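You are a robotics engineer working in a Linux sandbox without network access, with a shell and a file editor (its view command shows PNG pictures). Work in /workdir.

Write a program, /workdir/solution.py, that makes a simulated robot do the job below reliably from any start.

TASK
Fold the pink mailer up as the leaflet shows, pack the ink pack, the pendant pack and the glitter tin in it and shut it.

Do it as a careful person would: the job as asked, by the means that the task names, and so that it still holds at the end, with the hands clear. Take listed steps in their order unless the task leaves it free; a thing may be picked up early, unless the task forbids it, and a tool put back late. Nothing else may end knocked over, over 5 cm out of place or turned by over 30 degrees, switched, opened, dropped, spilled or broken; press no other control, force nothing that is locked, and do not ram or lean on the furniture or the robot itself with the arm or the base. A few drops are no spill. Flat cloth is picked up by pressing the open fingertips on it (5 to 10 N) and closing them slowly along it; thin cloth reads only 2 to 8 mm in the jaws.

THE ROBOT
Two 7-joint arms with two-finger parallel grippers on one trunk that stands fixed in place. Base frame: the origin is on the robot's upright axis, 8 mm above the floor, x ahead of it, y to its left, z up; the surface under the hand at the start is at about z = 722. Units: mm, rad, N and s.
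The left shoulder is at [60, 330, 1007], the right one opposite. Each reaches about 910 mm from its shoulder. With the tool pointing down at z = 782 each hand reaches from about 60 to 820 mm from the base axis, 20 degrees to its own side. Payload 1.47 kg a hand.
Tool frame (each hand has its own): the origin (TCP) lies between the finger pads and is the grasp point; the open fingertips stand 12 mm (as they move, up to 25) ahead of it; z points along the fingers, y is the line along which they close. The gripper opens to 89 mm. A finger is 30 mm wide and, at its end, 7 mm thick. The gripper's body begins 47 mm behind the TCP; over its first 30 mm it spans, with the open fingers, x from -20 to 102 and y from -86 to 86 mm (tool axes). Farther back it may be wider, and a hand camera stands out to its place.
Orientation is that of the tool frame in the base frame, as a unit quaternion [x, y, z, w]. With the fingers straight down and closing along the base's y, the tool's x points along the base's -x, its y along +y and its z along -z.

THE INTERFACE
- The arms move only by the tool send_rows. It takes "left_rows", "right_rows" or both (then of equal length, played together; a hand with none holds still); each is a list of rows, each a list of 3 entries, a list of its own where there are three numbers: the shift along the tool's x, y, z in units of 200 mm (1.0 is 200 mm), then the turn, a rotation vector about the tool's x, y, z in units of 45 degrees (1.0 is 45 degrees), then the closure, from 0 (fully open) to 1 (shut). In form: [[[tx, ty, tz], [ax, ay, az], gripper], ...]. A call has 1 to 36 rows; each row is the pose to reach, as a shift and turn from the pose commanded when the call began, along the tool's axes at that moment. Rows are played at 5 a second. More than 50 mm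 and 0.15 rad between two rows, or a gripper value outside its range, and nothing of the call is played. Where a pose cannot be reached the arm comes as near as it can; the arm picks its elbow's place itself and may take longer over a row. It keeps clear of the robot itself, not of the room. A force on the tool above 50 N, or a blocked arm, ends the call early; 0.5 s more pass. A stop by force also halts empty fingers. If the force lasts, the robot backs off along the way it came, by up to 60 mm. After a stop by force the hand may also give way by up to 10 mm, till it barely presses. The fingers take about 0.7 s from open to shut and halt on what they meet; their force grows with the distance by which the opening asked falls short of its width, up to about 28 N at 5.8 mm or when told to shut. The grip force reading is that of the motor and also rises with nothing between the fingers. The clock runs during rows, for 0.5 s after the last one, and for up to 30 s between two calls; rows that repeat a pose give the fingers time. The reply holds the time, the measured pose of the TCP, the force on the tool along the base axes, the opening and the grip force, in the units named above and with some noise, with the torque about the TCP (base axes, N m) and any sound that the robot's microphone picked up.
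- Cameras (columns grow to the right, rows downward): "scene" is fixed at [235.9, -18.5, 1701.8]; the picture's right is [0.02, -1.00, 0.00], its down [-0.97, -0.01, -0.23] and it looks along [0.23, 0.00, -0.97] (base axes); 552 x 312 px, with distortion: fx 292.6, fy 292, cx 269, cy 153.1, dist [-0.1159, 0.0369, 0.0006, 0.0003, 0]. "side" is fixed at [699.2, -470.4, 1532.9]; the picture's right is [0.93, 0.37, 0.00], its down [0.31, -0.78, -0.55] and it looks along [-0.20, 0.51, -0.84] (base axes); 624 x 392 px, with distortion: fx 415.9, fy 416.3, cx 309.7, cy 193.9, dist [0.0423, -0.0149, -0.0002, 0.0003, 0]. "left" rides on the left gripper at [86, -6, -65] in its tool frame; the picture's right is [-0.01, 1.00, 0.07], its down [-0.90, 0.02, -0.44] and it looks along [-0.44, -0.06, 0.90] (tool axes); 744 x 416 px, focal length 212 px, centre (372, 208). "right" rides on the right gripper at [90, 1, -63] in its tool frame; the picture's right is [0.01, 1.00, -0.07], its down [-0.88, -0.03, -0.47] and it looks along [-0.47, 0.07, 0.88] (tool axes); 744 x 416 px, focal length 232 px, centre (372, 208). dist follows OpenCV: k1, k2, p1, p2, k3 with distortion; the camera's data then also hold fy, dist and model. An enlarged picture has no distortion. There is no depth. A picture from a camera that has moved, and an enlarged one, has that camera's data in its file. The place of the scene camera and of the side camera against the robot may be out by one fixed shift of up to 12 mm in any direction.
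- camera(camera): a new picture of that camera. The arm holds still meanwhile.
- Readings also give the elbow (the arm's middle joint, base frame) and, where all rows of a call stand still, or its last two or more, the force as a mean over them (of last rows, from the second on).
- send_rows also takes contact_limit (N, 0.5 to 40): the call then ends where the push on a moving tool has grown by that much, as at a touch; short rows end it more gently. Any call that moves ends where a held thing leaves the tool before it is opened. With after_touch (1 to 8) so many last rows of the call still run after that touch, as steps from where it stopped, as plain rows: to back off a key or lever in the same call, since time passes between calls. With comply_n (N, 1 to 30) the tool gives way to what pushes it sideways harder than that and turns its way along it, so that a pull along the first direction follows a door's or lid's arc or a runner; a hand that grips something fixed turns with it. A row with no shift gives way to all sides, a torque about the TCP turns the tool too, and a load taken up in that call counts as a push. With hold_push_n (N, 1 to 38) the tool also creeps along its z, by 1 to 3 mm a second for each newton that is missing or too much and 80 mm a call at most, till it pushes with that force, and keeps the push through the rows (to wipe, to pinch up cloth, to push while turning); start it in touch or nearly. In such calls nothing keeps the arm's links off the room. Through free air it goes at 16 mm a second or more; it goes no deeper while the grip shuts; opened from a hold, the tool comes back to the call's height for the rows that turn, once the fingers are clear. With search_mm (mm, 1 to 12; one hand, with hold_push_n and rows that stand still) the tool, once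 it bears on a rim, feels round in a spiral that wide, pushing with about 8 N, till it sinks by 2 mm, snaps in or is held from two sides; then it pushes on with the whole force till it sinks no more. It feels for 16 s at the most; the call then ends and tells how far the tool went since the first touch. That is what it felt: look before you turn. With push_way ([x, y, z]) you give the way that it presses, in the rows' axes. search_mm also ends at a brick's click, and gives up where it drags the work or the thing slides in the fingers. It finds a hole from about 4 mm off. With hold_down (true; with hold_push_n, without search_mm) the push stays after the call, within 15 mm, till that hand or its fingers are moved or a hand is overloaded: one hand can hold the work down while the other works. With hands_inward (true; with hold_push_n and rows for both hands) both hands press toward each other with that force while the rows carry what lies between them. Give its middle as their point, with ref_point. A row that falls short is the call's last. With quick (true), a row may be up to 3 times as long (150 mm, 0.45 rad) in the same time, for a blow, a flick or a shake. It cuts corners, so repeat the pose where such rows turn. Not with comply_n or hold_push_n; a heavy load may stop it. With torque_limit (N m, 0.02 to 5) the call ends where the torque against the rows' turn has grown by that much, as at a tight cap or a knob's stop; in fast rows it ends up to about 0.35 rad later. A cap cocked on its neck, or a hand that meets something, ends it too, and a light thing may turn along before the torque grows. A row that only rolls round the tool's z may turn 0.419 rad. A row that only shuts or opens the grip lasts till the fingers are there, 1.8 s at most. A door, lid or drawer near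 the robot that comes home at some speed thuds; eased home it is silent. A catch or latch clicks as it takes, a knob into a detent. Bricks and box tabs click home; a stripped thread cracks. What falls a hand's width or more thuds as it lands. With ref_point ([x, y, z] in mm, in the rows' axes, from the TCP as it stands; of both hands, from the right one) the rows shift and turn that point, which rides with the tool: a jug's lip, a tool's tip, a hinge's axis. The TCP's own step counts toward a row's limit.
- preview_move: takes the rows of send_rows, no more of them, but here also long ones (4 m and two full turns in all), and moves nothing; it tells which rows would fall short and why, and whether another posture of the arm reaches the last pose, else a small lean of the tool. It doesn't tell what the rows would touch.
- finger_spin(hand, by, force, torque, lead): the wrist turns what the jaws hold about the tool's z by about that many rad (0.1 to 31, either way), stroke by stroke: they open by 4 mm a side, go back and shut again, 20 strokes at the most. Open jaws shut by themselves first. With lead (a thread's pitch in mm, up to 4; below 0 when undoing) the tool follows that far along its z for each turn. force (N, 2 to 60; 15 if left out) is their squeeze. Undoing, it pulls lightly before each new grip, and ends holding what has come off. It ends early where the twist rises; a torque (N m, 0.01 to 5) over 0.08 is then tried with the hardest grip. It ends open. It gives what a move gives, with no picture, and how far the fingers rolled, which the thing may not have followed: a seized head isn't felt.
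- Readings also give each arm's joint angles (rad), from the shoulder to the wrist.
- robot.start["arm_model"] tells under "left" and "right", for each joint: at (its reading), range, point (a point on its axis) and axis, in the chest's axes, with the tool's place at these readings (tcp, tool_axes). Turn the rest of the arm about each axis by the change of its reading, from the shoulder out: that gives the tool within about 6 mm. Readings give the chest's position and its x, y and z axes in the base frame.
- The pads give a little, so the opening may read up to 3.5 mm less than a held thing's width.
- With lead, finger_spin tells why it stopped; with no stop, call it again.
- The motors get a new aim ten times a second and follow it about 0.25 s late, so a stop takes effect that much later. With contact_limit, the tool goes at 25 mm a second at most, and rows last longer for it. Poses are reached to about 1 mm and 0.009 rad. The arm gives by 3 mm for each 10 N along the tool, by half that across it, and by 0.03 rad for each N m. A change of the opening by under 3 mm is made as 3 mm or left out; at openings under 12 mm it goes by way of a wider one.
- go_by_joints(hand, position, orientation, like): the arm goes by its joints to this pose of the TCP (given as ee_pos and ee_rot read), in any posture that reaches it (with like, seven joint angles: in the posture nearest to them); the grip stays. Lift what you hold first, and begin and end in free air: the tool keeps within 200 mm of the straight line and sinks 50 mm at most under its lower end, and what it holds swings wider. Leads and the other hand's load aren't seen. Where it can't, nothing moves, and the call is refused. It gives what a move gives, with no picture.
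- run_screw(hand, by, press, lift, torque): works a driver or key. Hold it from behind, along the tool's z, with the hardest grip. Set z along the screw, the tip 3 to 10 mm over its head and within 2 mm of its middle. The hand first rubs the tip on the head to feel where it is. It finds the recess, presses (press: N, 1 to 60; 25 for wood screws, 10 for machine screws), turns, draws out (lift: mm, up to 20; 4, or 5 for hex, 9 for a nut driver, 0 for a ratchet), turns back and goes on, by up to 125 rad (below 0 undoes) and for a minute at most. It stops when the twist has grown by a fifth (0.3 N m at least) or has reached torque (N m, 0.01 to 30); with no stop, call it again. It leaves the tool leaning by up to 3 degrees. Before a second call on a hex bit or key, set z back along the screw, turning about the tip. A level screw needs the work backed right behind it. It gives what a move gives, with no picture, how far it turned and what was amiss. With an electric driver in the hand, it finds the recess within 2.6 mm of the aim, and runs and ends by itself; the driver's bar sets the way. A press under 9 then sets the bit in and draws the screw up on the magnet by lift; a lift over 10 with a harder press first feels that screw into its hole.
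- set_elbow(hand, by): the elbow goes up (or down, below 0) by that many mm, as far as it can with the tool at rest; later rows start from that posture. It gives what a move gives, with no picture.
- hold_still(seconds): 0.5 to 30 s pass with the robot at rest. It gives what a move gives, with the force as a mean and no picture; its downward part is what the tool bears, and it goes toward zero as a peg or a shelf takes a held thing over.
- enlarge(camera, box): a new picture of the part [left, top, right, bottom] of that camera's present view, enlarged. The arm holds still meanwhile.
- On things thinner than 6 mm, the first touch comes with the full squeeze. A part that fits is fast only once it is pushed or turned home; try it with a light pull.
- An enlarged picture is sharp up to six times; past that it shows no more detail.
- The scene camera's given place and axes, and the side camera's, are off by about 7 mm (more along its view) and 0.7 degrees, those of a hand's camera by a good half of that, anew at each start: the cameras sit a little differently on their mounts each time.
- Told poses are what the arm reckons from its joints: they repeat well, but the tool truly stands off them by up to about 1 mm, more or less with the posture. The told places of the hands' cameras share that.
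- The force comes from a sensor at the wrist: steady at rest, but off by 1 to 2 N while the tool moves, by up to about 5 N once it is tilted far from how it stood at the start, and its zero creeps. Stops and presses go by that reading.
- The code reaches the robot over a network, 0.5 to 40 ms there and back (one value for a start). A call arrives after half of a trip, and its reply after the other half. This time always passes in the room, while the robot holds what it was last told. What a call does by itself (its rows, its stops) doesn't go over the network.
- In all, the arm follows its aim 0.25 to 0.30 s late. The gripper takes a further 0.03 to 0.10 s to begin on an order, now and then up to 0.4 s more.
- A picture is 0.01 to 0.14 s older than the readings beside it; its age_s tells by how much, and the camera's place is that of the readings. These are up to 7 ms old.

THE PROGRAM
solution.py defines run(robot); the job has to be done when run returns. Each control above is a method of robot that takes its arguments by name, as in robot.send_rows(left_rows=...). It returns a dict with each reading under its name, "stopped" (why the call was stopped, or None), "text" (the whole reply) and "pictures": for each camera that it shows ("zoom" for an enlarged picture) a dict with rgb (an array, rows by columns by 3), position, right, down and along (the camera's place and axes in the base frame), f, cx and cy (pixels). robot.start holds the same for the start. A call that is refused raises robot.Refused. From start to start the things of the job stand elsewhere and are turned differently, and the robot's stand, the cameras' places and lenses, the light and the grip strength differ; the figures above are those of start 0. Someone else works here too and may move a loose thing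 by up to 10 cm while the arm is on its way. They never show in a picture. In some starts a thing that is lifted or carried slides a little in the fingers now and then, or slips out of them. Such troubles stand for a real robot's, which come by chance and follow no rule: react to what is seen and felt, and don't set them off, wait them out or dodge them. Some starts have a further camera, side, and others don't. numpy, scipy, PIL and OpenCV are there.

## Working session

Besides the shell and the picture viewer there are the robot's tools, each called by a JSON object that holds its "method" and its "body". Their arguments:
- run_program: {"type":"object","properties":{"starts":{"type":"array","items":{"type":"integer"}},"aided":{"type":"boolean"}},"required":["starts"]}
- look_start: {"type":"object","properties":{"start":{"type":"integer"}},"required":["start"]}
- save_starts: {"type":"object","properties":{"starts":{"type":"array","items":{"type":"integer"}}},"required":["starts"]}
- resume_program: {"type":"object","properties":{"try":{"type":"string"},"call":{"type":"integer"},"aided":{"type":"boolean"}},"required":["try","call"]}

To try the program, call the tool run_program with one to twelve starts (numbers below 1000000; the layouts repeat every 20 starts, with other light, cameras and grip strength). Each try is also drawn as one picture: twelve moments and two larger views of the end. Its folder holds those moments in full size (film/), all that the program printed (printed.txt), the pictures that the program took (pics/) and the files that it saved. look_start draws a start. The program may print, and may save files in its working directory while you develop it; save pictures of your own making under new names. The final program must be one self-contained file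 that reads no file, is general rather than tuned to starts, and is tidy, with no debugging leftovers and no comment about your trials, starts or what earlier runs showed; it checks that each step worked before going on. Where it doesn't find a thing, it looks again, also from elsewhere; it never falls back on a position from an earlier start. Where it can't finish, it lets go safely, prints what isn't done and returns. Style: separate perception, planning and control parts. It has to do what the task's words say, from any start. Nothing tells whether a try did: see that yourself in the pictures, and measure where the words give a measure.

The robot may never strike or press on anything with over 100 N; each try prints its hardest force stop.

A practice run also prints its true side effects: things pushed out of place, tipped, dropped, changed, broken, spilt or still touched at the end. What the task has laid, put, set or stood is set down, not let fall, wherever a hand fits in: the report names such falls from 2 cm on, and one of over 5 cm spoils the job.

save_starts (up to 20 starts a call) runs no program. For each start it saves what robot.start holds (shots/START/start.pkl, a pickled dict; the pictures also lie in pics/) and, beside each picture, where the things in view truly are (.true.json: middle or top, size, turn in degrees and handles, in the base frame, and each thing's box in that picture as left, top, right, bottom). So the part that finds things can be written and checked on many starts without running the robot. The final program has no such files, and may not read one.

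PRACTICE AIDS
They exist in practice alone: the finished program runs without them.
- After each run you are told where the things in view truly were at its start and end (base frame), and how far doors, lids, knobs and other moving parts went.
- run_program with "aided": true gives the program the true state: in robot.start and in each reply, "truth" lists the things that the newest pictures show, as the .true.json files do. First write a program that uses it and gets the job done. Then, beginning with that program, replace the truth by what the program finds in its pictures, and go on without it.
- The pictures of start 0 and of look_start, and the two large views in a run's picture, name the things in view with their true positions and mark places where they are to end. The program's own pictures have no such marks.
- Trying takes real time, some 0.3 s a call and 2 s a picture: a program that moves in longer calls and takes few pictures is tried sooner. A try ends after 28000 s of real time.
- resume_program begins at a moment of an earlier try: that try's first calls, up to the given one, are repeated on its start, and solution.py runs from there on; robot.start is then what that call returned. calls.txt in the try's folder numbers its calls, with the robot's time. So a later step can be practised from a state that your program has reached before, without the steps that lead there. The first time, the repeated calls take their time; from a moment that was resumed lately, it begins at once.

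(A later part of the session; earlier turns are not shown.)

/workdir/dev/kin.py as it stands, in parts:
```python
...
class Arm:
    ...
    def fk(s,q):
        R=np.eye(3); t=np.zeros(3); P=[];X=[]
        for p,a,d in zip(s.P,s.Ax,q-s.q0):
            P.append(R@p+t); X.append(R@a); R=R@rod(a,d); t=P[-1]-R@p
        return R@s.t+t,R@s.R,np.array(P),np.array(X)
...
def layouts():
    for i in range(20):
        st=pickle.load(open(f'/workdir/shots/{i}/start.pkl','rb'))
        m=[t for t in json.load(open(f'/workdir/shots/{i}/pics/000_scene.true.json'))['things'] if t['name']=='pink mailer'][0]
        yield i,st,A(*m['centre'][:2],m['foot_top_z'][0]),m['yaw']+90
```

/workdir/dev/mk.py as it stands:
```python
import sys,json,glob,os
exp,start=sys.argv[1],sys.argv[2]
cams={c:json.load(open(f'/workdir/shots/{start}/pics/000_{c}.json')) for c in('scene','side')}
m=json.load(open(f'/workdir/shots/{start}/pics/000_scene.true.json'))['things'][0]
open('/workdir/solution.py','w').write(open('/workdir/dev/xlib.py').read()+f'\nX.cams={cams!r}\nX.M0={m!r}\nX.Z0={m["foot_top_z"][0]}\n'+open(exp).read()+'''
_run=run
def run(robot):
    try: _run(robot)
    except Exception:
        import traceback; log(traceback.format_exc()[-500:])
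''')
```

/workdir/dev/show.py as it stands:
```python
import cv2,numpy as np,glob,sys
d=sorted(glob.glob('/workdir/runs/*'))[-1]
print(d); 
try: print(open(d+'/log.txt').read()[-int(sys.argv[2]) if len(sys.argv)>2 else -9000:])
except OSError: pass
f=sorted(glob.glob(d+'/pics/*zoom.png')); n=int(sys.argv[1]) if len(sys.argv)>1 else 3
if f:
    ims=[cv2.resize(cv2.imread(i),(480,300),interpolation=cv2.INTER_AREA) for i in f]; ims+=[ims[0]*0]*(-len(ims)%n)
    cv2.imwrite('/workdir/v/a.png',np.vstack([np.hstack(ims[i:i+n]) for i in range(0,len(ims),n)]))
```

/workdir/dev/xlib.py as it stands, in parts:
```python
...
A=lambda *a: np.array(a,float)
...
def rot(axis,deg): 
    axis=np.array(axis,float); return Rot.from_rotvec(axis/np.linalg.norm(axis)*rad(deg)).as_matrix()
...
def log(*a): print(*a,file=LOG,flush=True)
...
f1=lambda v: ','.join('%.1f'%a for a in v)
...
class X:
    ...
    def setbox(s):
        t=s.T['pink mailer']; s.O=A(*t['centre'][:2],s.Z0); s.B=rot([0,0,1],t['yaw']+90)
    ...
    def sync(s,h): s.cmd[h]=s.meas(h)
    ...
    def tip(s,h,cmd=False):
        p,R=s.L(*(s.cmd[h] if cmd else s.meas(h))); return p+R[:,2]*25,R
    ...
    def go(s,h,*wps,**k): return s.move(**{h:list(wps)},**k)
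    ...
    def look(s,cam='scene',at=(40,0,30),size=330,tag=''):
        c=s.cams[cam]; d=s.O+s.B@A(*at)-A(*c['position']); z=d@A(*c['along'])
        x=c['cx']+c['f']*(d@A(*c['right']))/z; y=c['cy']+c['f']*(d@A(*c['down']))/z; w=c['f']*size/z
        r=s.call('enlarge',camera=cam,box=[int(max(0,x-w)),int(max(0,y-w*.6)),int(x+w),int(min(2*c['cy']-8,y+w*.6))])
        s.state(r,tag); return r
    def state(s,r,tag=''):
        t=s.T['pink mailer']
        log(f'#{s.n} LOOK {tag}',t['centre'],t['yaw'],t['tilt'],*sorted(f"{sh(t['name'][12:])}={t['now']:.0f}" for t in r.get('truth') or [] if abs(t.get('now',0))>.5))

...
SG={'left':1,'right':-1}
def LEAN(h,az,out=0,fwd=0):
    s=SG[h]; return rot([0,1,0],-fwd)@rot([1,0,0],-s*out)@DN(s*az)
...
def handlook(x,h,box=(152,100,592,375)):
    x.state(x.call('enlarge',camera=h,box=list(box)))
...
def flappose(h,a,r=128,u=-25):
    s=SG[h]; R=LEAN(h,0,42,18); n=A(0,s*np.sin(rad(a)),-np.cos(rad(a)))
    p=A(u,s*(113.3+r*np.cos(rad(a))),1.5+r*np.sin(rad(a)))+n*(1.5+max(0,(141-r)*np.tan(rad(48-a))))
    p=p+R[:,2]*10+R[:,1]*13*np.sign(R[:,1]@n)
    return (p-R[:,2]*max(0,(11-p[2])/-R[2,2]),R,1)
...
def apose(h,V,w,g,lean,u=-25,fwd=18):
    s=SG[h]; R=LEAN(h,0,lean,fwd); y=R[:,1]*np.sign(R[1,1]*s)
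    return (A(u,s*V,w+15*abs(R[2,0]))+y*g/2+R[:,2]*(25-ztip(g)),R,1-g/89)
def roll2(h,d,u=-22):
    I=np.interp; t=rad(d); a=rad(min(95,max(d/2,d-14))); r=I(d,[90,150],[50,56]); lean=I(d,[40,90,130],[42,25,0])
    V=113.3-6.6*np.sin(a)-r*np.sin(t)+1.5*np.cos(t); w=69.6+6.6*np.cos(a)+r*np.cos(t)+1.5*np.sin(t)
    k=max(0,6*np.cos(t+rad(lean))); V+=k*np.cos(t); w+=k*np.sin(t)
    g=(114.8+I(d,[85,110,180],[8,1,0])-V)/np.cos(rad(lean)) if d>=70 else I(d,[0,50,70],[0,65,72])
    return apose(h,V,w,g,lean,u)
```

```bash
cd /workdir && ls runs/028_start1 runs/028_start1/pics | head -60; cat runs/028_start1/log.txt; tail -3 runs/028_start1/calls.txt; cat dev/kin.py; cat dev/rect.py
```

```text
runs/028_start1:
calls.txt
film
film.png
log.txt
pics
printed.txt
solution.py

runs/028_start1/pics:
276_zoom.json
276_zoom.png
277_zoom.json
277_zoom.png
279_zoom.json
279_zoom.png
282_zoom.json
282_zoom.png
285_zoom.json
285_zoom.png
287_zoom.json
287_zoom.png
289_zoom.json
289_zoom.png
291_zoom.json
291_zoom.png
293_zoom.json
293_zoom.png
295_zoom.json
295_zoom.png
297_zoom.json
297_zoom.png
299_zoom.json
299_zoom.png
301_zoom.json
301_zoom.png
302_zoom.json
302_zoom.png
#1 LOOK  [402.0, -8.0, 729.0] -93.0 0 FW=86 LBE=84 LFE=84 LLW=-1 RBE=90 RFE=90 RIW=79 ROW=89 RWT=79
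#2 pinch r -22.6,-110.8,23.1 e -0.5,-3.0,-1.1 F -1.5,1.9,13.8 gap 9.6 oF 0.2,-0.4,2.5  
#3 LOOK  [402.0, -9.0, 729.0] -93.0 0 FW=86 LBE=83 LFE=83 LLW=-1 RBE=90 RFE=90 RIW=110 ROW=90 RWT=70
#4 ease r -23.7,-114.2,19.0 e -1.5,-6.1,-5.2 F 0.8,1.4,-0.5 gap 13.5 oF -0.8,0.2,2.8  heard: click, click
#5 LOOK  [401.0, -10.0, 729.0] -93.0 0 FW=86 LBE=82 LFE=82 LLW=-1 RBE=90 RFE=90 RIW=99 ROW=90 RWT=81
#6 lean r -3.2,-108.2,26.2 F 0.4,0.4,-0.1 gap 13.3  
#7 snug r -3.0,-110.4,26.1 F 0.6,0.9,-0.1 gap 9.6  
1.9
#8 LOOK  [404.0, -8.0, 730.0] -93.0 0 FW=88 LBE=82 LFE=82 LLW=-1 RBE=90 RFE=90 RIW=99 ROW=90 RWT=82
#9 w15 r -2.8,-110.3,22.2 F 0.3,0.4,1.7 gap 9.6  
#10 LOOK  [404.0, -8.0, 729.0] -93.0 0 FW=88 LBE=82 LFE=82 LLW=-1 RBE=90 RFE=90 RIW=98 ROW=90 RWT=82
#11 w12 r -2.8,-110.2,19.4 F 0.5,0.5,1.9 gap 9.6  
#12 LOOK  [404.0, -8.0, 729.0] -93.0 0 FW=88 LBE=82 LFE=82 LLW=-1 RBE=90 RFE=90 RIW=98 ROW=90 RWT=82
#13 w10 r -3.0,-110.4,17.4 F 0.6,0.8,1.3 gap 9.6  
#14 LOOK  [404.0, -8.0, 729.0] -93.0 0 FW=88 LBE=82 LFE=82 LLW=-1 RBE=90 RFE=90 RIW=98 ROW=90 RWT=82
#15 w8 r -3.1,-110.4,15.9 F 0.2,-0.1,5.5 gap 9.6  
#16 LOOK  [404.0, -8.0, 729.0] -93.0 0 FW=88 LBE=82 LFE=82 LLW=-1 RBE=90 RFE=90 RIW=98 ROW=90 RWT=82
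#17 w6 r -3.3,-110.3,15.3 e -0.0,-0.4,2.1 F -2.1,-0.7,12.8 gap 9.6  
#18 LOOK  [404.0, -8.0, 729.0] -93.0 0 FW=88 LBE=82 LFE=82 LLW=-1 RBE=90 RFE=90 RIW=97 ROW=90 RWT=83
#19 w4 r -3.3,-110.1,14.8 e -0.1,-0.2,3.5 F -5.3,-1.7,18.2 gap 9.6  
#20 LOOK  [404.0, -8.0, 729.0] -93.0 0 FW=88 LBE=82 LFE=82 LLW=-1 RBE=90 RFE=90 RIW=93 ROW=90 RWT=87
#21 w2 r -3.3,-110.0,14.1 e -0.1,-0.1,4.9 F -7.4,-2.9,27.7 gap 9.9  
#22 LOOK  [404.0, -8.0, 730.0] -93.0 0 FW=88 LBE=82 LFE=82 LLW=-1 RBE=90 RFE=90 RIW=88 ROW=90 RWT=92
#23 open r -3.1,-96.7,36.6 F 0.8,0.7,-0.3 gap 35.1  
#24 LOOK  [405.0, -2.0, 729.0] -93.0 0 FW=88 LBE=82 LFE=81 LLW=-1 RBE=90 RFE=90 RIW=87 ROW=90 RWT=92
#25 LOOK  [405.0, -2.0, 729.0] -93.0 0 FW=88 LBE=82 LFE=81 LLW=-1 RBE=90 RFE=90 RIW=87 ROW=90 RWT=92
248 376.8 s send_rows
249 376.8 s enlarge
250 376.8 s enlarge
import numpy as np,pickle,json
from scipy.spatial.transform import Rotation as Rot
A=lambda *a: np.array(a,float); rad=np.radians
def rod(a,t):
    K=np.array([[0,-a[2],a[1]],[a[2],0,-a[0]],[-a[1],a[0],0]]); return np.eye(3)+np.sin(t)*K+(1-np.cos(t))*K@K
def rot(axis,deg):
    axis=np.array(axis,float); return rod(axis/np.linalg.norm(axis),rad(deg))
def frame(z,x):
    z=np.array(z,float); z/=np.linalg.norm(z); x=np.array(x,float); x=x-z*(x@z); x/=np.linalg.norm(x)
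    return np.c_[x,np.cross(z,x),z]
def DN(deg): return frame([0,0,-1],[np.cos(rad(deg)),np.sin(rad(deg)),0])
class Arm:
    def __init__(s,start,h):
        m=start['arm_model'][h]; s.q0=A(*m['at']); s.lim=np.array(m['range']); s.P=np.array(m['point'])+start['chest position']; s.Ax=np.array(m['axis']); s.Ax/=np.linalg.norm(s.Ax,axis=1)[:,None]
        s.t=A(*m['tcp'])+start['chest position']; s.R=np.array(m['tool_axes']).T
    def fk(s,q):
        R=np.eye(3); t=np.zeros(3); P=[];X=[]
        for p,a,d in zip(s.P,s.Ax,q-s.q0):
            P.append(R@p+t); X.append(R@a); R=R@rod(a,d); t=P[-1]-R@p
        return R@s.t+t,R@s.R,np.array(P),np.array(X)
    def ik(s,p,R,q,n=60,free7=False):
        q=q.copy()
        for i in range(n):
            t,Rt,P,X=s.fk(q); e=np.r_[(p-t)/300,Rot.from_matrix(R@Rt.T).as_rotvec()]
            err=np.linalg.norm(e)
            if err<1e-3: break
            J=np.r_[np.cross(X,t-P).T/300,X.T]
            q+=J.T@np.linalg.solve(J@J.T+1e-3*np.eye(6),e*min(1,.15/err))
            k=6 if free7 else 7
            q[:k]=np.clip(q,*s.lim.T)[:k]
        return q,err
def layouts():
    for i in range(20):
        st=pickle.load(open(f'/workdir/shots/{i}/start.pkl','rb'))
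        m=[t for t in json.load(open(f'/workdir/shots/{i}/pics/000_scene.true.json'))['things'] if t['name']=='pink mailer'][0]
        yield i,st,A(*m['centre'][:2],m['foot_top_z'][0]),m['yaw']+90
import cv2,json,numpy as np,sys
def proj(c,P):
    d=P-np.array(c['position']); z=d@c['along']
    return np.stack([c['cx']+c['f']*(d@c['right'])/z,c['cy']+c['f']*(d@c['down'])/z],-1)
def rect(f,O,e1,e2,r1,r2,s):
    c=json.load(open(f[:-3]+'json')); im=cv2.imread(f)
    a,b=np.meshgrid(np.arange(*r1,1/s),np.arange(*r2,1/s))
    q=proj(c,O+a[...,None]*e1+b[...,None]*e2).astype('f')-.5
    return cv2.remap(im,q[...,0],q[...,1],cv2.INTER_CUBIC)
def grid(im,r1,r2,s,d=20):
    o=im.copy()
    for a in range(-600,600,d):
        if r1[0]<=a<r1[1]: x=int((a-r1[0])*s); cv2.line(o,(x,0),(x,9999),(255,255,0),1); cv2.putText(im,str(a),(x+1,12),0,.4,(0,255,255))
        if r2[0]<=a<r2[1]: y=int((a-r2[0])*s); cv2.line(o,(0,y),(9999,y),(255,255,0),1); cv2.putText(im,str(a),(0,y-2),0,.4,(0,255,255))
    return cv2.addWeighted(im,.75,o,.25,0)
```

View /workdir/runs/028_start1/film.png

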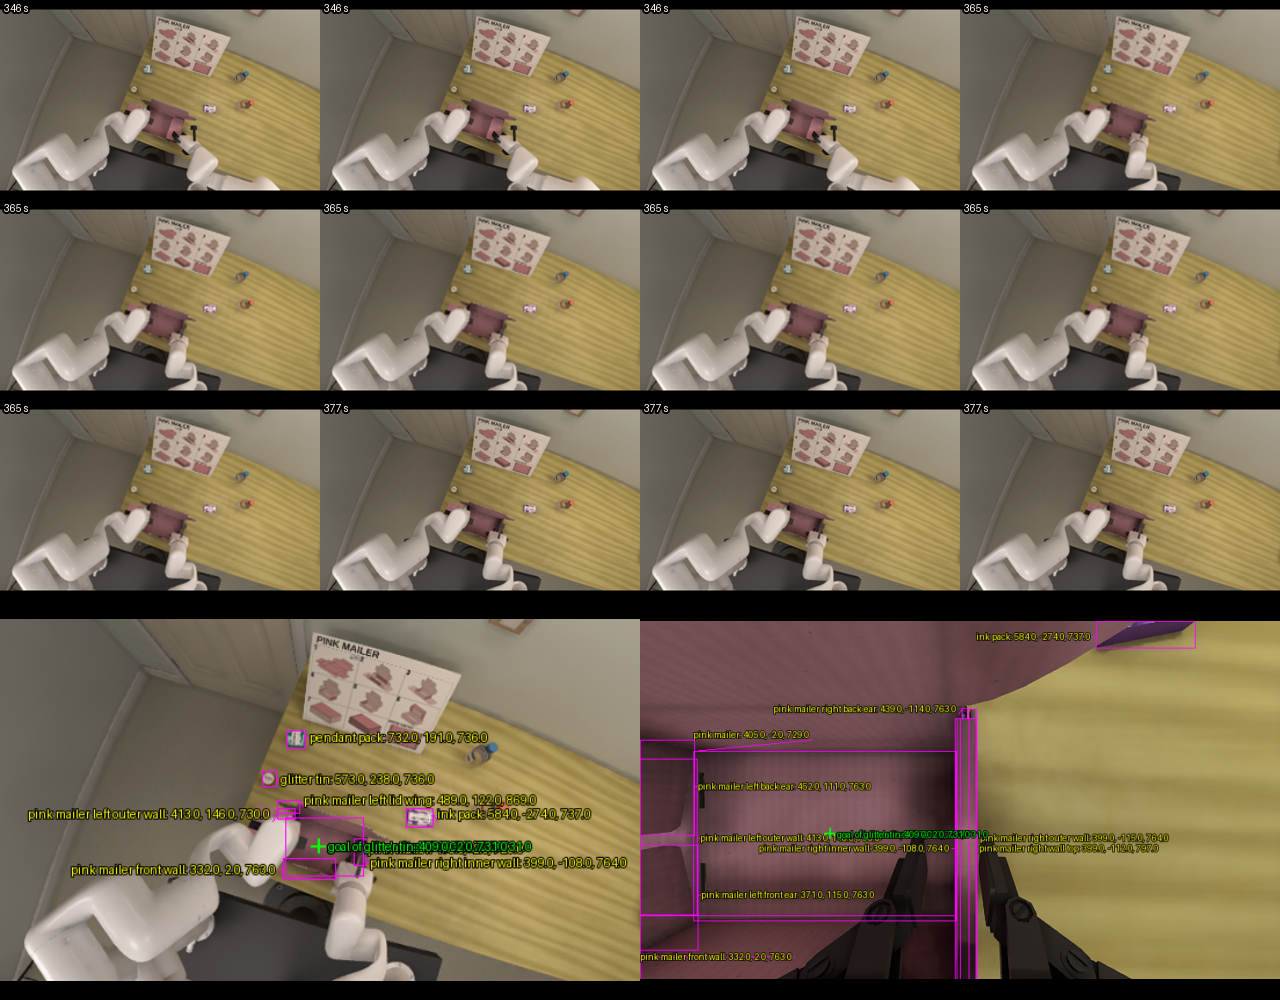

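```bash
cd /workdir
cat >> dev/xlib.py <<'E'
def wallpose(h,g=9.6,w=26,u=-3,fwd=27,cg=None,deg=0,lift=0):
    s=SG[h]; T=rot([1,0,0],-s*deg); c=A(0,s*114,0)
    return (c+T@(A(u,s*110,w)-c)+A(0,0,lift),T@LEAN(h,0,0,fwd),1-g/89 if cg is None else cg)
E
cat > dev/e19.py <<'E'
def run(robot):
    x=X(robot)
    def LK(t): x.look('scene',(0,0,40),240,t)
    LK(''); x.setbox()
    h='left'; o='right'
    x.g['left']=1-66/89
    x.go(h,(x.tip(h)[0]+A(0,0,50),),([-20,220,130],))
    LK(''); x.setbox()
    x.go(o,wallpose(o,35),wallpose(o,15),wallpose(o,cg=1),wallpose(o,cg=1),tag='grip')
    LK(''); x.setbox()
    p=flappose(h,12)
    x.go(h,([-20,300,120],p[1],1)); log(f1(x.last['left_joint angles']))
    x.go(o,wallpose(o,cg=1,deg=7,lift=12),step=4,astep=.02,tag='tilt'); LK('')
    x.go(h,(p[0]+A(0,35,0),),p,tag='under')
    x.go(o,wallpose(o,cg=1),step=4,astep=.02,tag='untilt'); handlook(x,h)
    x.go(h,*[flappose(h,a) for a in range(15,91,5)],step=8,tag=f'a90'); handlook(x,h); handlook(x,o,(0,0,744,416))
    for a0,a1 in((10,60),(70,90),(100,120),(125,150),(155,165),(170,175)):
        x.go(h,*[roll2(h,a) for a in range(a0,a1+1,5)],step=3,astep=.03,tag=f'd{a1}'); log(x.last[h+'_grip_force']); handlook(x,h)
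    def P(g,w=19,u=-22,fwd=18,cg=None):
        p,R,gg=apose(h,114.8-g,w,g,0,u,fwd); return (p,R,gg if cg is None else cg)
    for i in range(3):
        x.go(h,P(20,cg=1),P(12,cg=1),P(10,cg=1),P(10,cg=1),tag='pinch'); handlook(x,h)
        if x.last[h+'_finger_gap']<11: break
        x.go(h,P(30),P(36),P(36),tag='open'); x.sync(h); handlook(x,h)
E
python3 dev/mk.py dev/e19.py 1
```

```text
(no output)
```

{"method": "resume_program", "body": {"try": "028_start1", "call": 250, "aided": true}}

```text
start 1: the program ran to its end; ended at 419 s after 32 calls; force stops 0; side effects: gift mailer right side is still touched; gift mailer right inner is still touched; gift mailer left side is still touched; gift mailer left inner is still touched; picture: runs/029_start1/film.png
truly, at the start (base frame, mm): pink mailer middle [401.0, -6.0, 729.0], turned -96.0 degrees; ink pack middle [584.0, -274.0, 737.0], turned 99.0 degrees; pink mailer inside top [405.0, -6.0, 731.0], turned -96.0 degrees; pendant pack middle [732.0, 191.0, 736.0], turned 12.0 degrees; glitter tin middle [573.0, 238.0, 736.0], turned -98.0 degrees; pink mailer right back ear middle [489.0, -159.0, 729.0], turned to 0.0 degrees (shut 90.0, open 0.0); pink mailer right outer wall middle [385.0, -153.0, 729.0], turned to 0.0 degrees (shut 90.0, open 0.0); pink mailer right wall top middle [381.0, -190.0, 729.0], turned to 0.0 degrees (shut 90.0, open 0.0); pink mailer right inner wall middle [377.0, -226.0, 729.0], turned to 0.0 degrees (shut 90.0, open 0.0); pink mailer left wall top middle [420.0, 178.0, 729.0], turned to 0.0 degrees (shut 90.0, open 0.0); pink mailer left outer wall middle [417.0, 141.0, 729.0], turned to 0.0 degrees (shut 90.0, open 0.0); pink mailer left inner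 wall middle [424.0, 214.0, 729.0], turned to 0.0 degrees (shut 90.0, open 0.0); pink mailer left back ear middle [520.0, 124.0, 729.0], turned to 0.0 degrees (shut 90.0, open 0.0); pink mailer back wall middle [506.0, -17.0, 729.0], turned to -0.0 degrees (shut 90.0, open 0.0); pink mailer right front ear middle [282.0, -136.0, 729.0], turned to -0.0 degrees (shut 90.0, open 0.0); pink mailer right lid wing middle [597.0, -156.0, 729.0], turned to 0.0 degrees (shut 90.0, open 0.0)
truly, at the end (base frame, mm): pink mailer middle [406.0, -3.0, 730.0], turned -93.0 degrees; ink pack middle [584.0, -274.0, 737.0], turned 99.0 degrees; pink mailer inside top [410.0, -3.0, 731.0], turned -93.0 degrees; pendant pack middle [732.0, 191.0, 736.0], turned 12.0 degrees; glitter tin middle [573.0, 238.0, 736.0], turned -98.0 degrees; pink mailer left front ear middle [372.0, 109.0, 763.0], turned to 89.6 degrees (shut 90.0, open 0.0); pink mailer right inner wall middle [400.0, -110.0, 764.0], turned to 88.4 degrees (shut 90.0, open 0.0); pink mailer right outer wall middle [399.0, -116.0, 764.0], turned to 89.9 degrees (shut 90.0, open 0.0); pink mailer right wall top middle [399.0, -113.0, 797.0], turned to 92.0 degrees (shut 90.0, open 0.0); pink mailer right front ear middle [359.0, -110.0, 763.0], turned to 89.6 degrees (shut 90.0, open 0.0); pink mailer left inner wall middle [412.0, 104.0, 766.0], turned to 108.4 degrees (shut 90.0, open 0.0); pink mailer left outer wall middle [412.0, 110.0, 764.0], turned to 89.9 degrees (shut 90.0, open 0.0); pink mailer left wall top middle [412.0, 107.0, 799.0], turned to 71.7 degrees (shut 90.0, open 0.0); pink mailer right back ear middle [440.0, -115.0, 763.0], turned to 89.6 degrees (shut 90.0, open 0.0); pink mailer left back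 ear middle [452.0, 105.0, 763.0], turned to 89.6 degrees (shut 90.0, open 0.0); pink mailer front wall middle [333.0, 1.0, 763.0], turned to 87.9 degrees (shut 90.0, open 0.0)
truly, parts that move: pink mailer right back ear turns from 90 (shut) to 0 (open) degrees: 0 at the start, 0 to 89.9 on the way, 89.6 at the end; pink mailer right outer wall turns from 90 (shut) to 0 (open) degrees: 0 at the start, 0 to 90.3 on the way, 89.9 at the end; pink mailer right wall top turns from 90 (shut) to 0 (open) degrees: 0 at the start, 0 to 92.1 on the way, 92 at the end; pink mailer right inner wall turns from 90 (shut) to 0 (open) degrees: 0 at the start, 0 to 109.7 on the way, 88.4 at the end; pink mailer left wall top turns from 90 (shut) to 0 (open) degrees: 0 at the start, 0 to 99.7 on the way, 71.7 at the end; pink mailer left outer wall turns from 90 (shut) to 0 (open) degrees: 0 at the start, 0 to 90.4 on the way, 89.9 at the end; pink mailer left inner wall turns from 90 (shut) to 0 (open) degrees: 0 at the start, 0 to 108.4 on the way, 108.4 at the end; pink mailer left back ear turns from 90 (shut) to 0 (open) degrees: 0 at the start, 0 to 90 on the way, 89.6 at the end
```

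```bash
cd /workdir && python3 dev/show.py 4
```

```text
/workdir/runs/029_start1
#1 LOOK  [405.0, -2.0, 729.0] -93.0 0 FW=88 LBE=82 LFE=81 LLW=-1 RBE=90 RFE=90 RIW=87 ROW=90 RWT=92
#3 LOOK  [405.0, -2.0, 729.0] -93.0 0 BW=88 FW=88 LLW=-1 RBE=90 RFE=90 RIW=87 ROW=90 RWT=92
#4 grip r -3.0,-110.4,25.9 F 0.7,0.8,0.0 gap 9.6  
#5 LOOK  [405.0, -2.0, 730.0] -93.0 0 BW=88 FW=88 LLW=-1 RBE=90 RFE=90 RIW=88 ROW=90 RWT=92
1.0,-1.1,-1.5,2.7,-0.4,0.7,-0.2
#7 tilt r -2.6,-113.2,38.2 F 1.0,0.9,-1.4 gap 9.6 oF -2.8,-0.0,1.6  
#8 LOOK  [405.0, -3.0, 755.0] -93.0 7 BW=88 FW=88 RBE=90 RFE=90 RIW=88 ROW=90 RWT=92
#9 under l -22.9,251.9,10.8 F -2.6,0.1,1.6  
#10 untilt r -2.3,-110.3,26.2 F 0.7,0.3,-0.5 gap 9.6 oF -2.6,0.1,1.0  
#11 LOOK  [406.0, -2.0, 730.0] -93.0 0 BW=88 FW=88 LIW=4 LOW=9 LWT=4 RBE=90 RFE=90 RIW=88 ROW=90 RWT=92
#12 a90 l -19.8,117.5,114.3 F -2.4,1.1,1.5  
#13 LOOK  [405.0, -2.0, 731.0] -93.0 0 LBE=89 LFE=89 LIW=5 LLW=-1 LOW=86 LWT=6 RBE=90 RFE=90 RIW=88 ROW=90 RWT=92
#14 LOOK  [405.0, -2.0, 731.0] -93.0 0 LBE=89 LFE=89 LIW=5 LLW=-1 LOW=86 LWT=6 RBE=90 RFE=90 RIW=88 ROW=90 RWT=92
#15 d60 l -14.1,90.3,82.5 F -2.1,1.4,3.0 gap 67.6  
0.4
#16 LOOK  [405.0, -3.0, 730.0] -93.0 0 LBE=90 LFE=90 LIW=12 LLW=-1 LOW=90 LWT=46 RBE=90 RFE=90 RIW=88 ROW=90 RWT=92
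#17 d90 l -14.9,86.4,58.2 F -1.4,-0.6,2.7 gap 71.5  
0.9
#18 LOOK  [406.0, -2.0, 730.0] -93.0 0 FW=88 LBE=90 LFE=90 LIW=11 LOW=90 LWT=77 RBE=90 RFE=90 RIW=88 ROW=90 RWT=92
#19 d120 l -20.1,86.7,43.1 F -1.3,0.0,3.1 gap 57.2  
0.8
#20 LOOK  [406.0, -2.0, 730.0] -93.0 0 FW=88 LBE=90 LFE=90 LIW=17 LOW=90 LWT=100 RBE=90 RFE=90 RIW=88 ROW=90 RWT=92
#21 d150 l -21.2,95.7,26.6 F -0.7,1.7,3.8 gap 38.5  
2.6
#22 LOOK  [405.0, -3.0, 730.0] -93.0 0 FW=88 LBE=90 LFE=90 LIW=48 LOW=90 LWT=100 RBE=90 RFE=90 RIW=88 ROW=90 RWT=92
#23 d165 l -21.4,100.9,23.2 e 0.7,-2.0,2.8 F -2.3,-0.7,9.8 gap 27.3  
10.0
#24 LOOK  [405.0, -3.0, 730.0] -93.0 0 FW=88 LBE=90 LFE=90 LIW=61 LOW=90 LWT=99 RBE=90 RFE=90 RIW=88 ROW=90 RWT=92
#25 d175 l -21.3,102.4,23.3 e 0.9,-5.2,4.7 F -3.3,-3.7,16.1 gap 25.2  
23.9
#26 LOOK  [405.0, -3.0, 730.0] -93.0 0 FW=88 LBE=90 LFE=90 LIW=66 LOW=89 LWT=97 RBE=90 RFE=90 RIW=88 ROW=90 RWT=92
#27 pinch l -21.7,107.8,24.7 e 0.4,-2.0,0.6 F 0.7,-2.4,1.1 gap 21.3 oF -0.7,3.0,-1.9  
#28 LOOK  [405.0, 0.0, 730.0] -93.0 0 FW=88 LBE=90 LFE=90 LIW=84 LOW=89 LWT=84 RBE=90 RFE=90 RIW=88 ROW=90 RWT=92
#29 open l -22.0,96.7,23.4 F -1.2,1.3,0.4 gap 36.9  
#30 LOOK  [406.0, -3.0, 730.0] -93.0 0 FW=88 LBE=90 LFE=90 LIW=68 LOW=89 LWT=84 RBE=90 RFE=90 RIW=88 ROW=90 RWT=92
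#31 pinch l -22.1,110.4,24.4 F -1.4,0.3,0.8 gap 9.1  
#32 LOOK  [406.0, -3.0, 730.0] -93.0 0 FW=88 LBE=90 LFE=90 LIW=108 LOW=90 LWT=72 RBE=90 RFE=90 RIW=88 ROW=90 RWT=92
```

View /workdir/v/a.png

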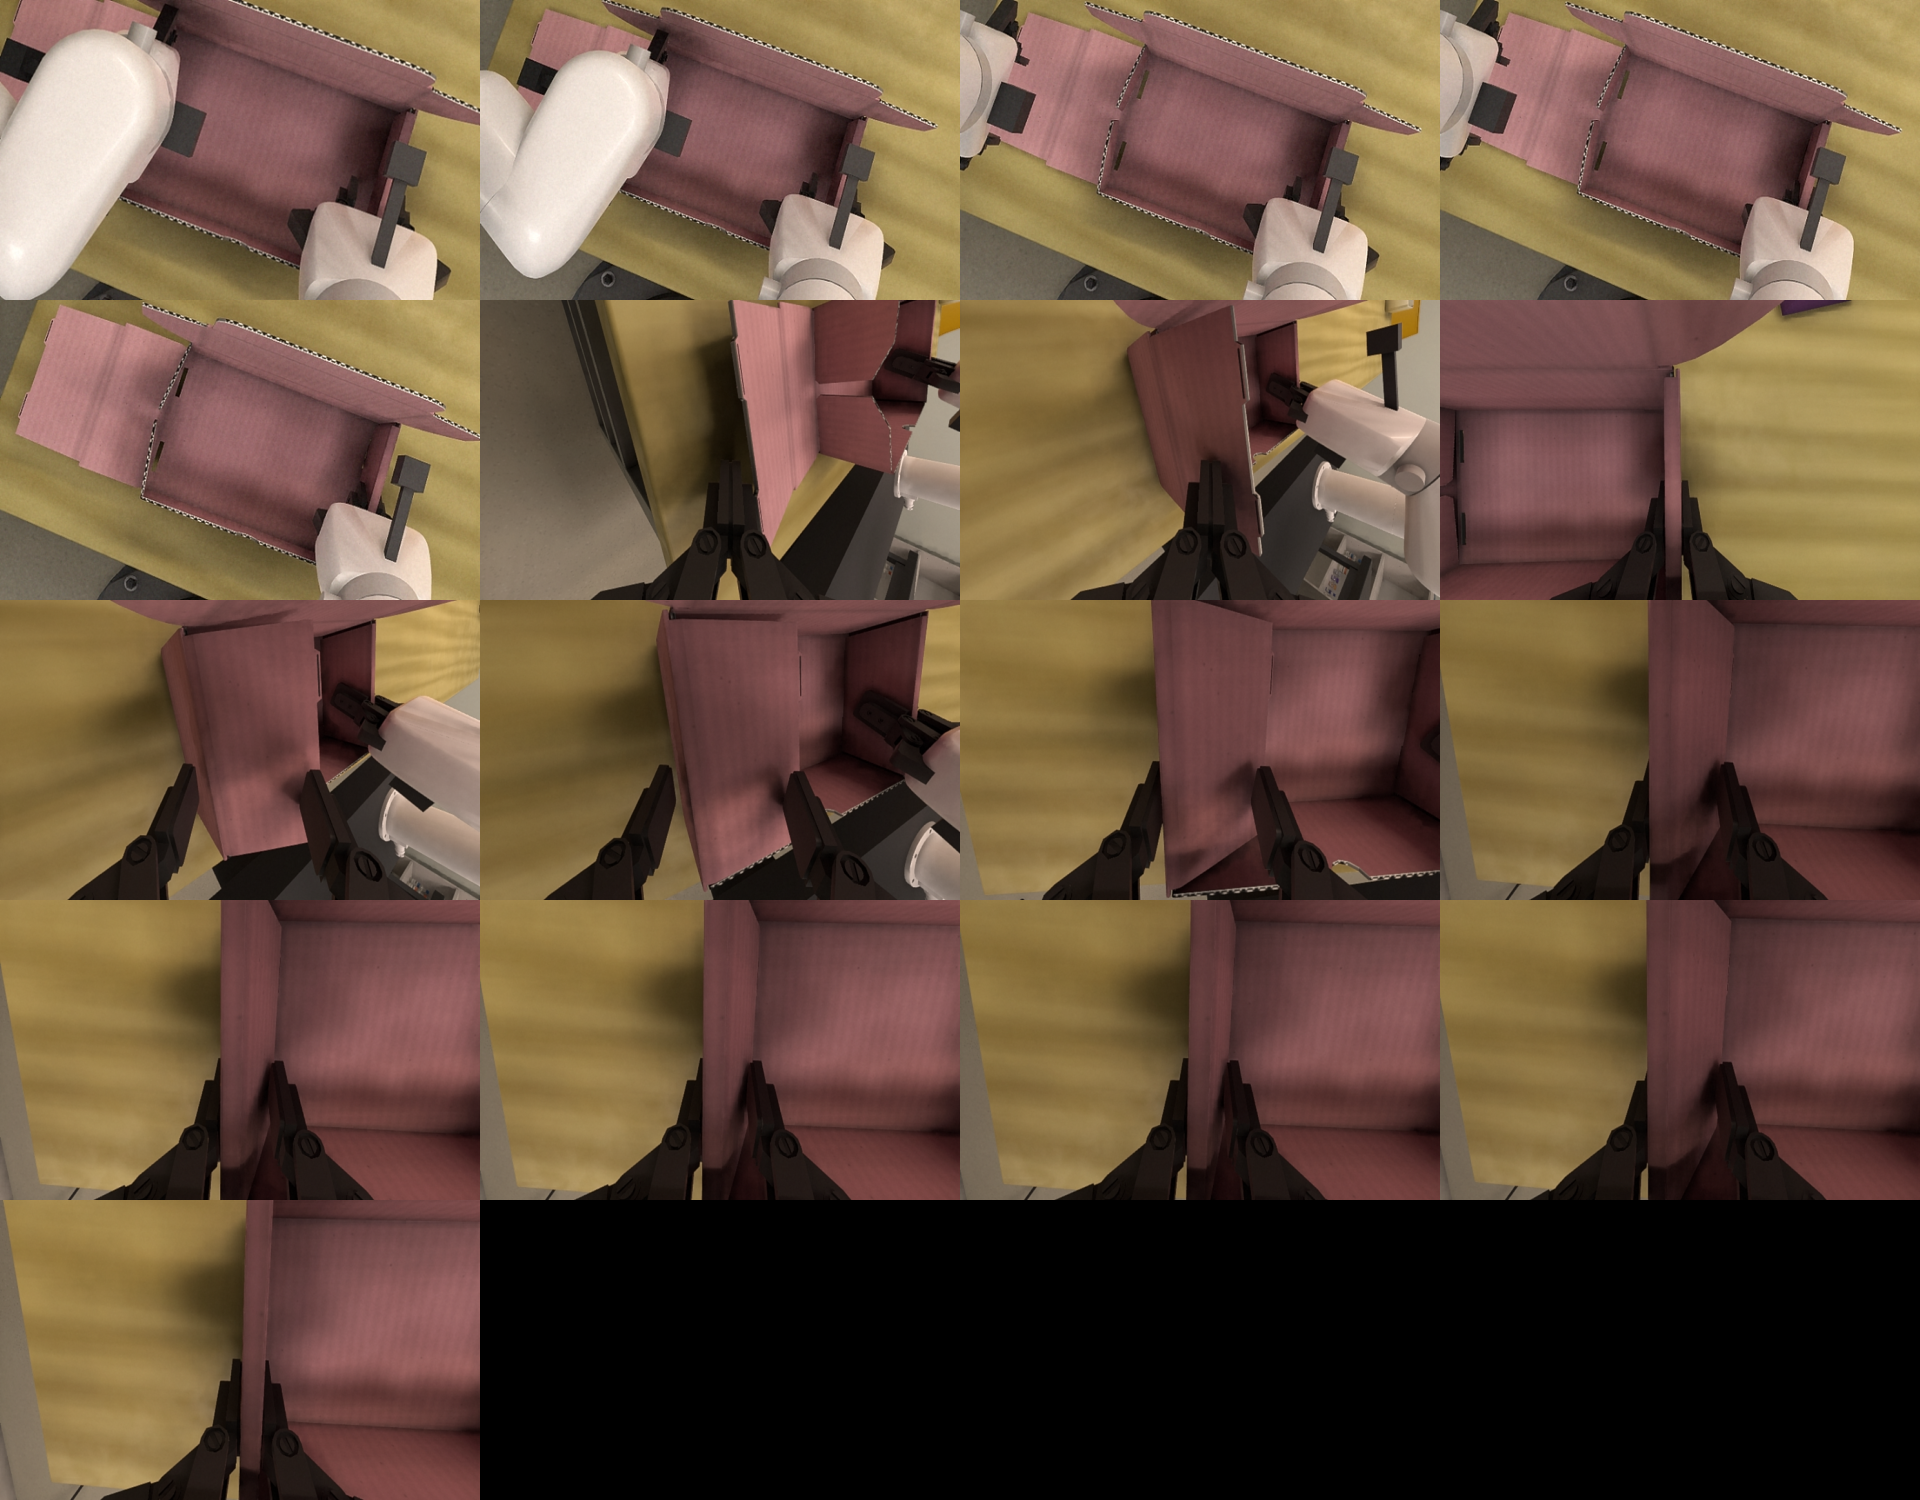

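```bash
cd /workdir
python3 - <<'E'
import sys; sys.path.insert(0,'dev')
from kin import *
np.set_printoptions(precision=1,suppress=True,linewidth=200)
for i,st,O,yaw in layouts():
    T=json.load(open(f'/workdir/shots/{i}/pics/000_scene.true.json'))['things']
    B=rot([0,0,1],yaw)
    print(i,O,yaw,*[(t['name'][:3],(B.T@(A(*t['centre'])-O))[:2].round().tolist(),round((t['yaw']-yaw)%180)) for t in T if 'mailer' not in t['name']],'side' in st['pictures'])
a=Arm(st,'left'); t,R,P,X=a.fk(a.q0)
print((P-t)@R, X@R, np.degrees(a.lim), P,sep='\n')
E
```

```text
0 [375.  10. 722.] -11.0 ('ink', [300.0, -217.0], 15) ('pen', [279.0, 193.0], 61) ('gli', [215.0, 276.0], 152) True
1 [401.  -6. 728.] -6.0 ('ink', [210.0, -247.0], 105) ('pen', [309.0, 231.0], 18) ('gli', [146.0, 261.0], 88) True
2 [429. -29. 736.] 4.0 ('ink', [139.0, -242.0], 94) ('pen', [302.0, 237.0], 148) ('gli', [178.0, 243.0], 43) True
3 [425.  29. 730.] 5.0 ('ink', [243.0, -305.0], 79) ('pen', [309.0, 211.0], 145) ('gli', [130.0, 206.0], 97) True
4 [388.  39. 726.] -9.0 ('ink', [333.0, -185.0], 30) ('pen', [343.0, 191.0], 88) ('gli', [236.0, 225.0], 59) True
5 [405. -71. 735.] -1.0 ('ink', [152.0, -260.0], 128) ('pen', [223.0, 310.0], 129) ('gli', [95.0, 267.0], 4) True
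6 [397.  66. 736.] 0.0 ('ink', [341.0, -244.0], 104) ('pen', [160.0, 211.0], 175) ('gli', [291.0, 206.0], 107) True
7 [ 442. -100.  734.] -2.0 ('ink', [246.0, -225.0], 156) ('pen', [166.0, 221.0], 96) ('gli', [274.0, 271.0], 102) True
8 [439. -40. 722.] 15.0 ('ink', [158.0, -267.0], 25) ('pen', [248.0, 253.0], 126) ('gli', [143.0, 220.0], 24) True
9 [450.  20. 731.] -9.0 ('ink', [128.0, -240.0], 52) ('pen', [214.0, 271.0], 60) ('gli', [140.0, 290.0], 97) True
10 [432.  64. 737.] -14.0 ('ink', [143.0, -319.0], 122) ('pen', [138.0, 213.0], 119) ('gli', [211.0, 224.0], 28) True
11 [370.  21. 721.] -3.0 ('ink', [360.0, -192.0], 88) ('pen', [333.0, 151.0], 169) ('gli', [202.0, 190.0], 43) True
12 [407. 116. 735.] -19.0 ('ink', [304.0, -257.0], 6) ('pen', [335.0, 129.0], 110) ('gli', [138.0, 213.0], 105) True
13 [475. -31. 735.] 11.0 ('ink', [157.0, -212.0], 5) ('pen', [257.0, 206.0], 137) ('gli', [148.0, 204.0], 72) True
14 [390.  30. 726.] -5.0 ('ink', [239.0, -228.0], 134) ('pen', [354.0, 182.0], 112) ('gli', [115.0, 256.0], 83) True
15 [459. -84. 723.] 21.0 ('ink', [211.0, -235.0], 127) ('pen', [368.0, 194.0], 14) ('gli', [143.0, 257.0], 117) True
16 [356.  -7. 723.] -1.0 ('ink', [314.0, -223.0], 21) ('pen', [344.0, 219.0], 22) ('gli', [369.0, 127.0], 81) True
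17 [ 429. -114.  731.] 12.0 ('ink', [123.0, -287.0], 9) ('pen', [330.0, 203.0], 95) ('gli', [112.0, 273.0], 4) True
18 [420.  79. 727.] -34.0 ('ink', [193.0, -235.0], 55) ('pen', [211.0, 258.0], 148) ('gli', [122.0, 239.0], 123) True
19 [446. -35. 735.] 2.0 ('ink', [41.0, -354.0], 179) ('pen', [310.0, 136.0], 156) ('gli', [190.0, 194.0], 67) True
[[ 404.5  158.4   24. ]
 [ 404.5  158.4   24. ]
 [ 420.9  227.2 -260.4]
 [ 374.2  204.6 -268.5]
 [  65.4   38.8 -246.9]
 [  65.4   38.8 -246.9]
 [   0.     0.  -149.8]]
[[-0.  -0.   1. ]
 [-1.   0.2 -0. ]
 [-0.1 -0.2  1. ]
 [-0.5  0.9  0.2]
 [ 0.8  0.5 -0.3]
 [-0.5  0.9  0. ]
 [-0.   0.  -1. ]]
[[-175.  175.]
 [-116.  118.]
 [-175.  175.]
 [  -3.  181.]
 [-175.  175.]
 [ -95.  178.]
 [-175.  175.]]
[[  59.9  330.2 1007. ]
 [  59.9  330.2 1007. ]
 [  43.6  399.  1291.4]
 [  90.3  376.3 1299.5]
 [ 399.   210.4 1277.8]
 [ 399.   210.4 1277.8]
 [ 464.3  171.6 1180.7]]
```

```bash
cd /workdir && python3 - <<'E'
import cv2,numpy as np
ims=[cv2.resize(cv2.imread(f'shots/{i}/pics/000_scene.png'),(480,272)) for i in range(20)]
for i,m in enumerate(ims): cv2.putText(m,str(i),(5,20),0,.7,(0,255,255),2)
cv2.imwrite('v/b.png',np.vstack([np.hstack(ims[i:i+4]) for i in range(0,20,4)]))
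E
```

```text
(no output)
```

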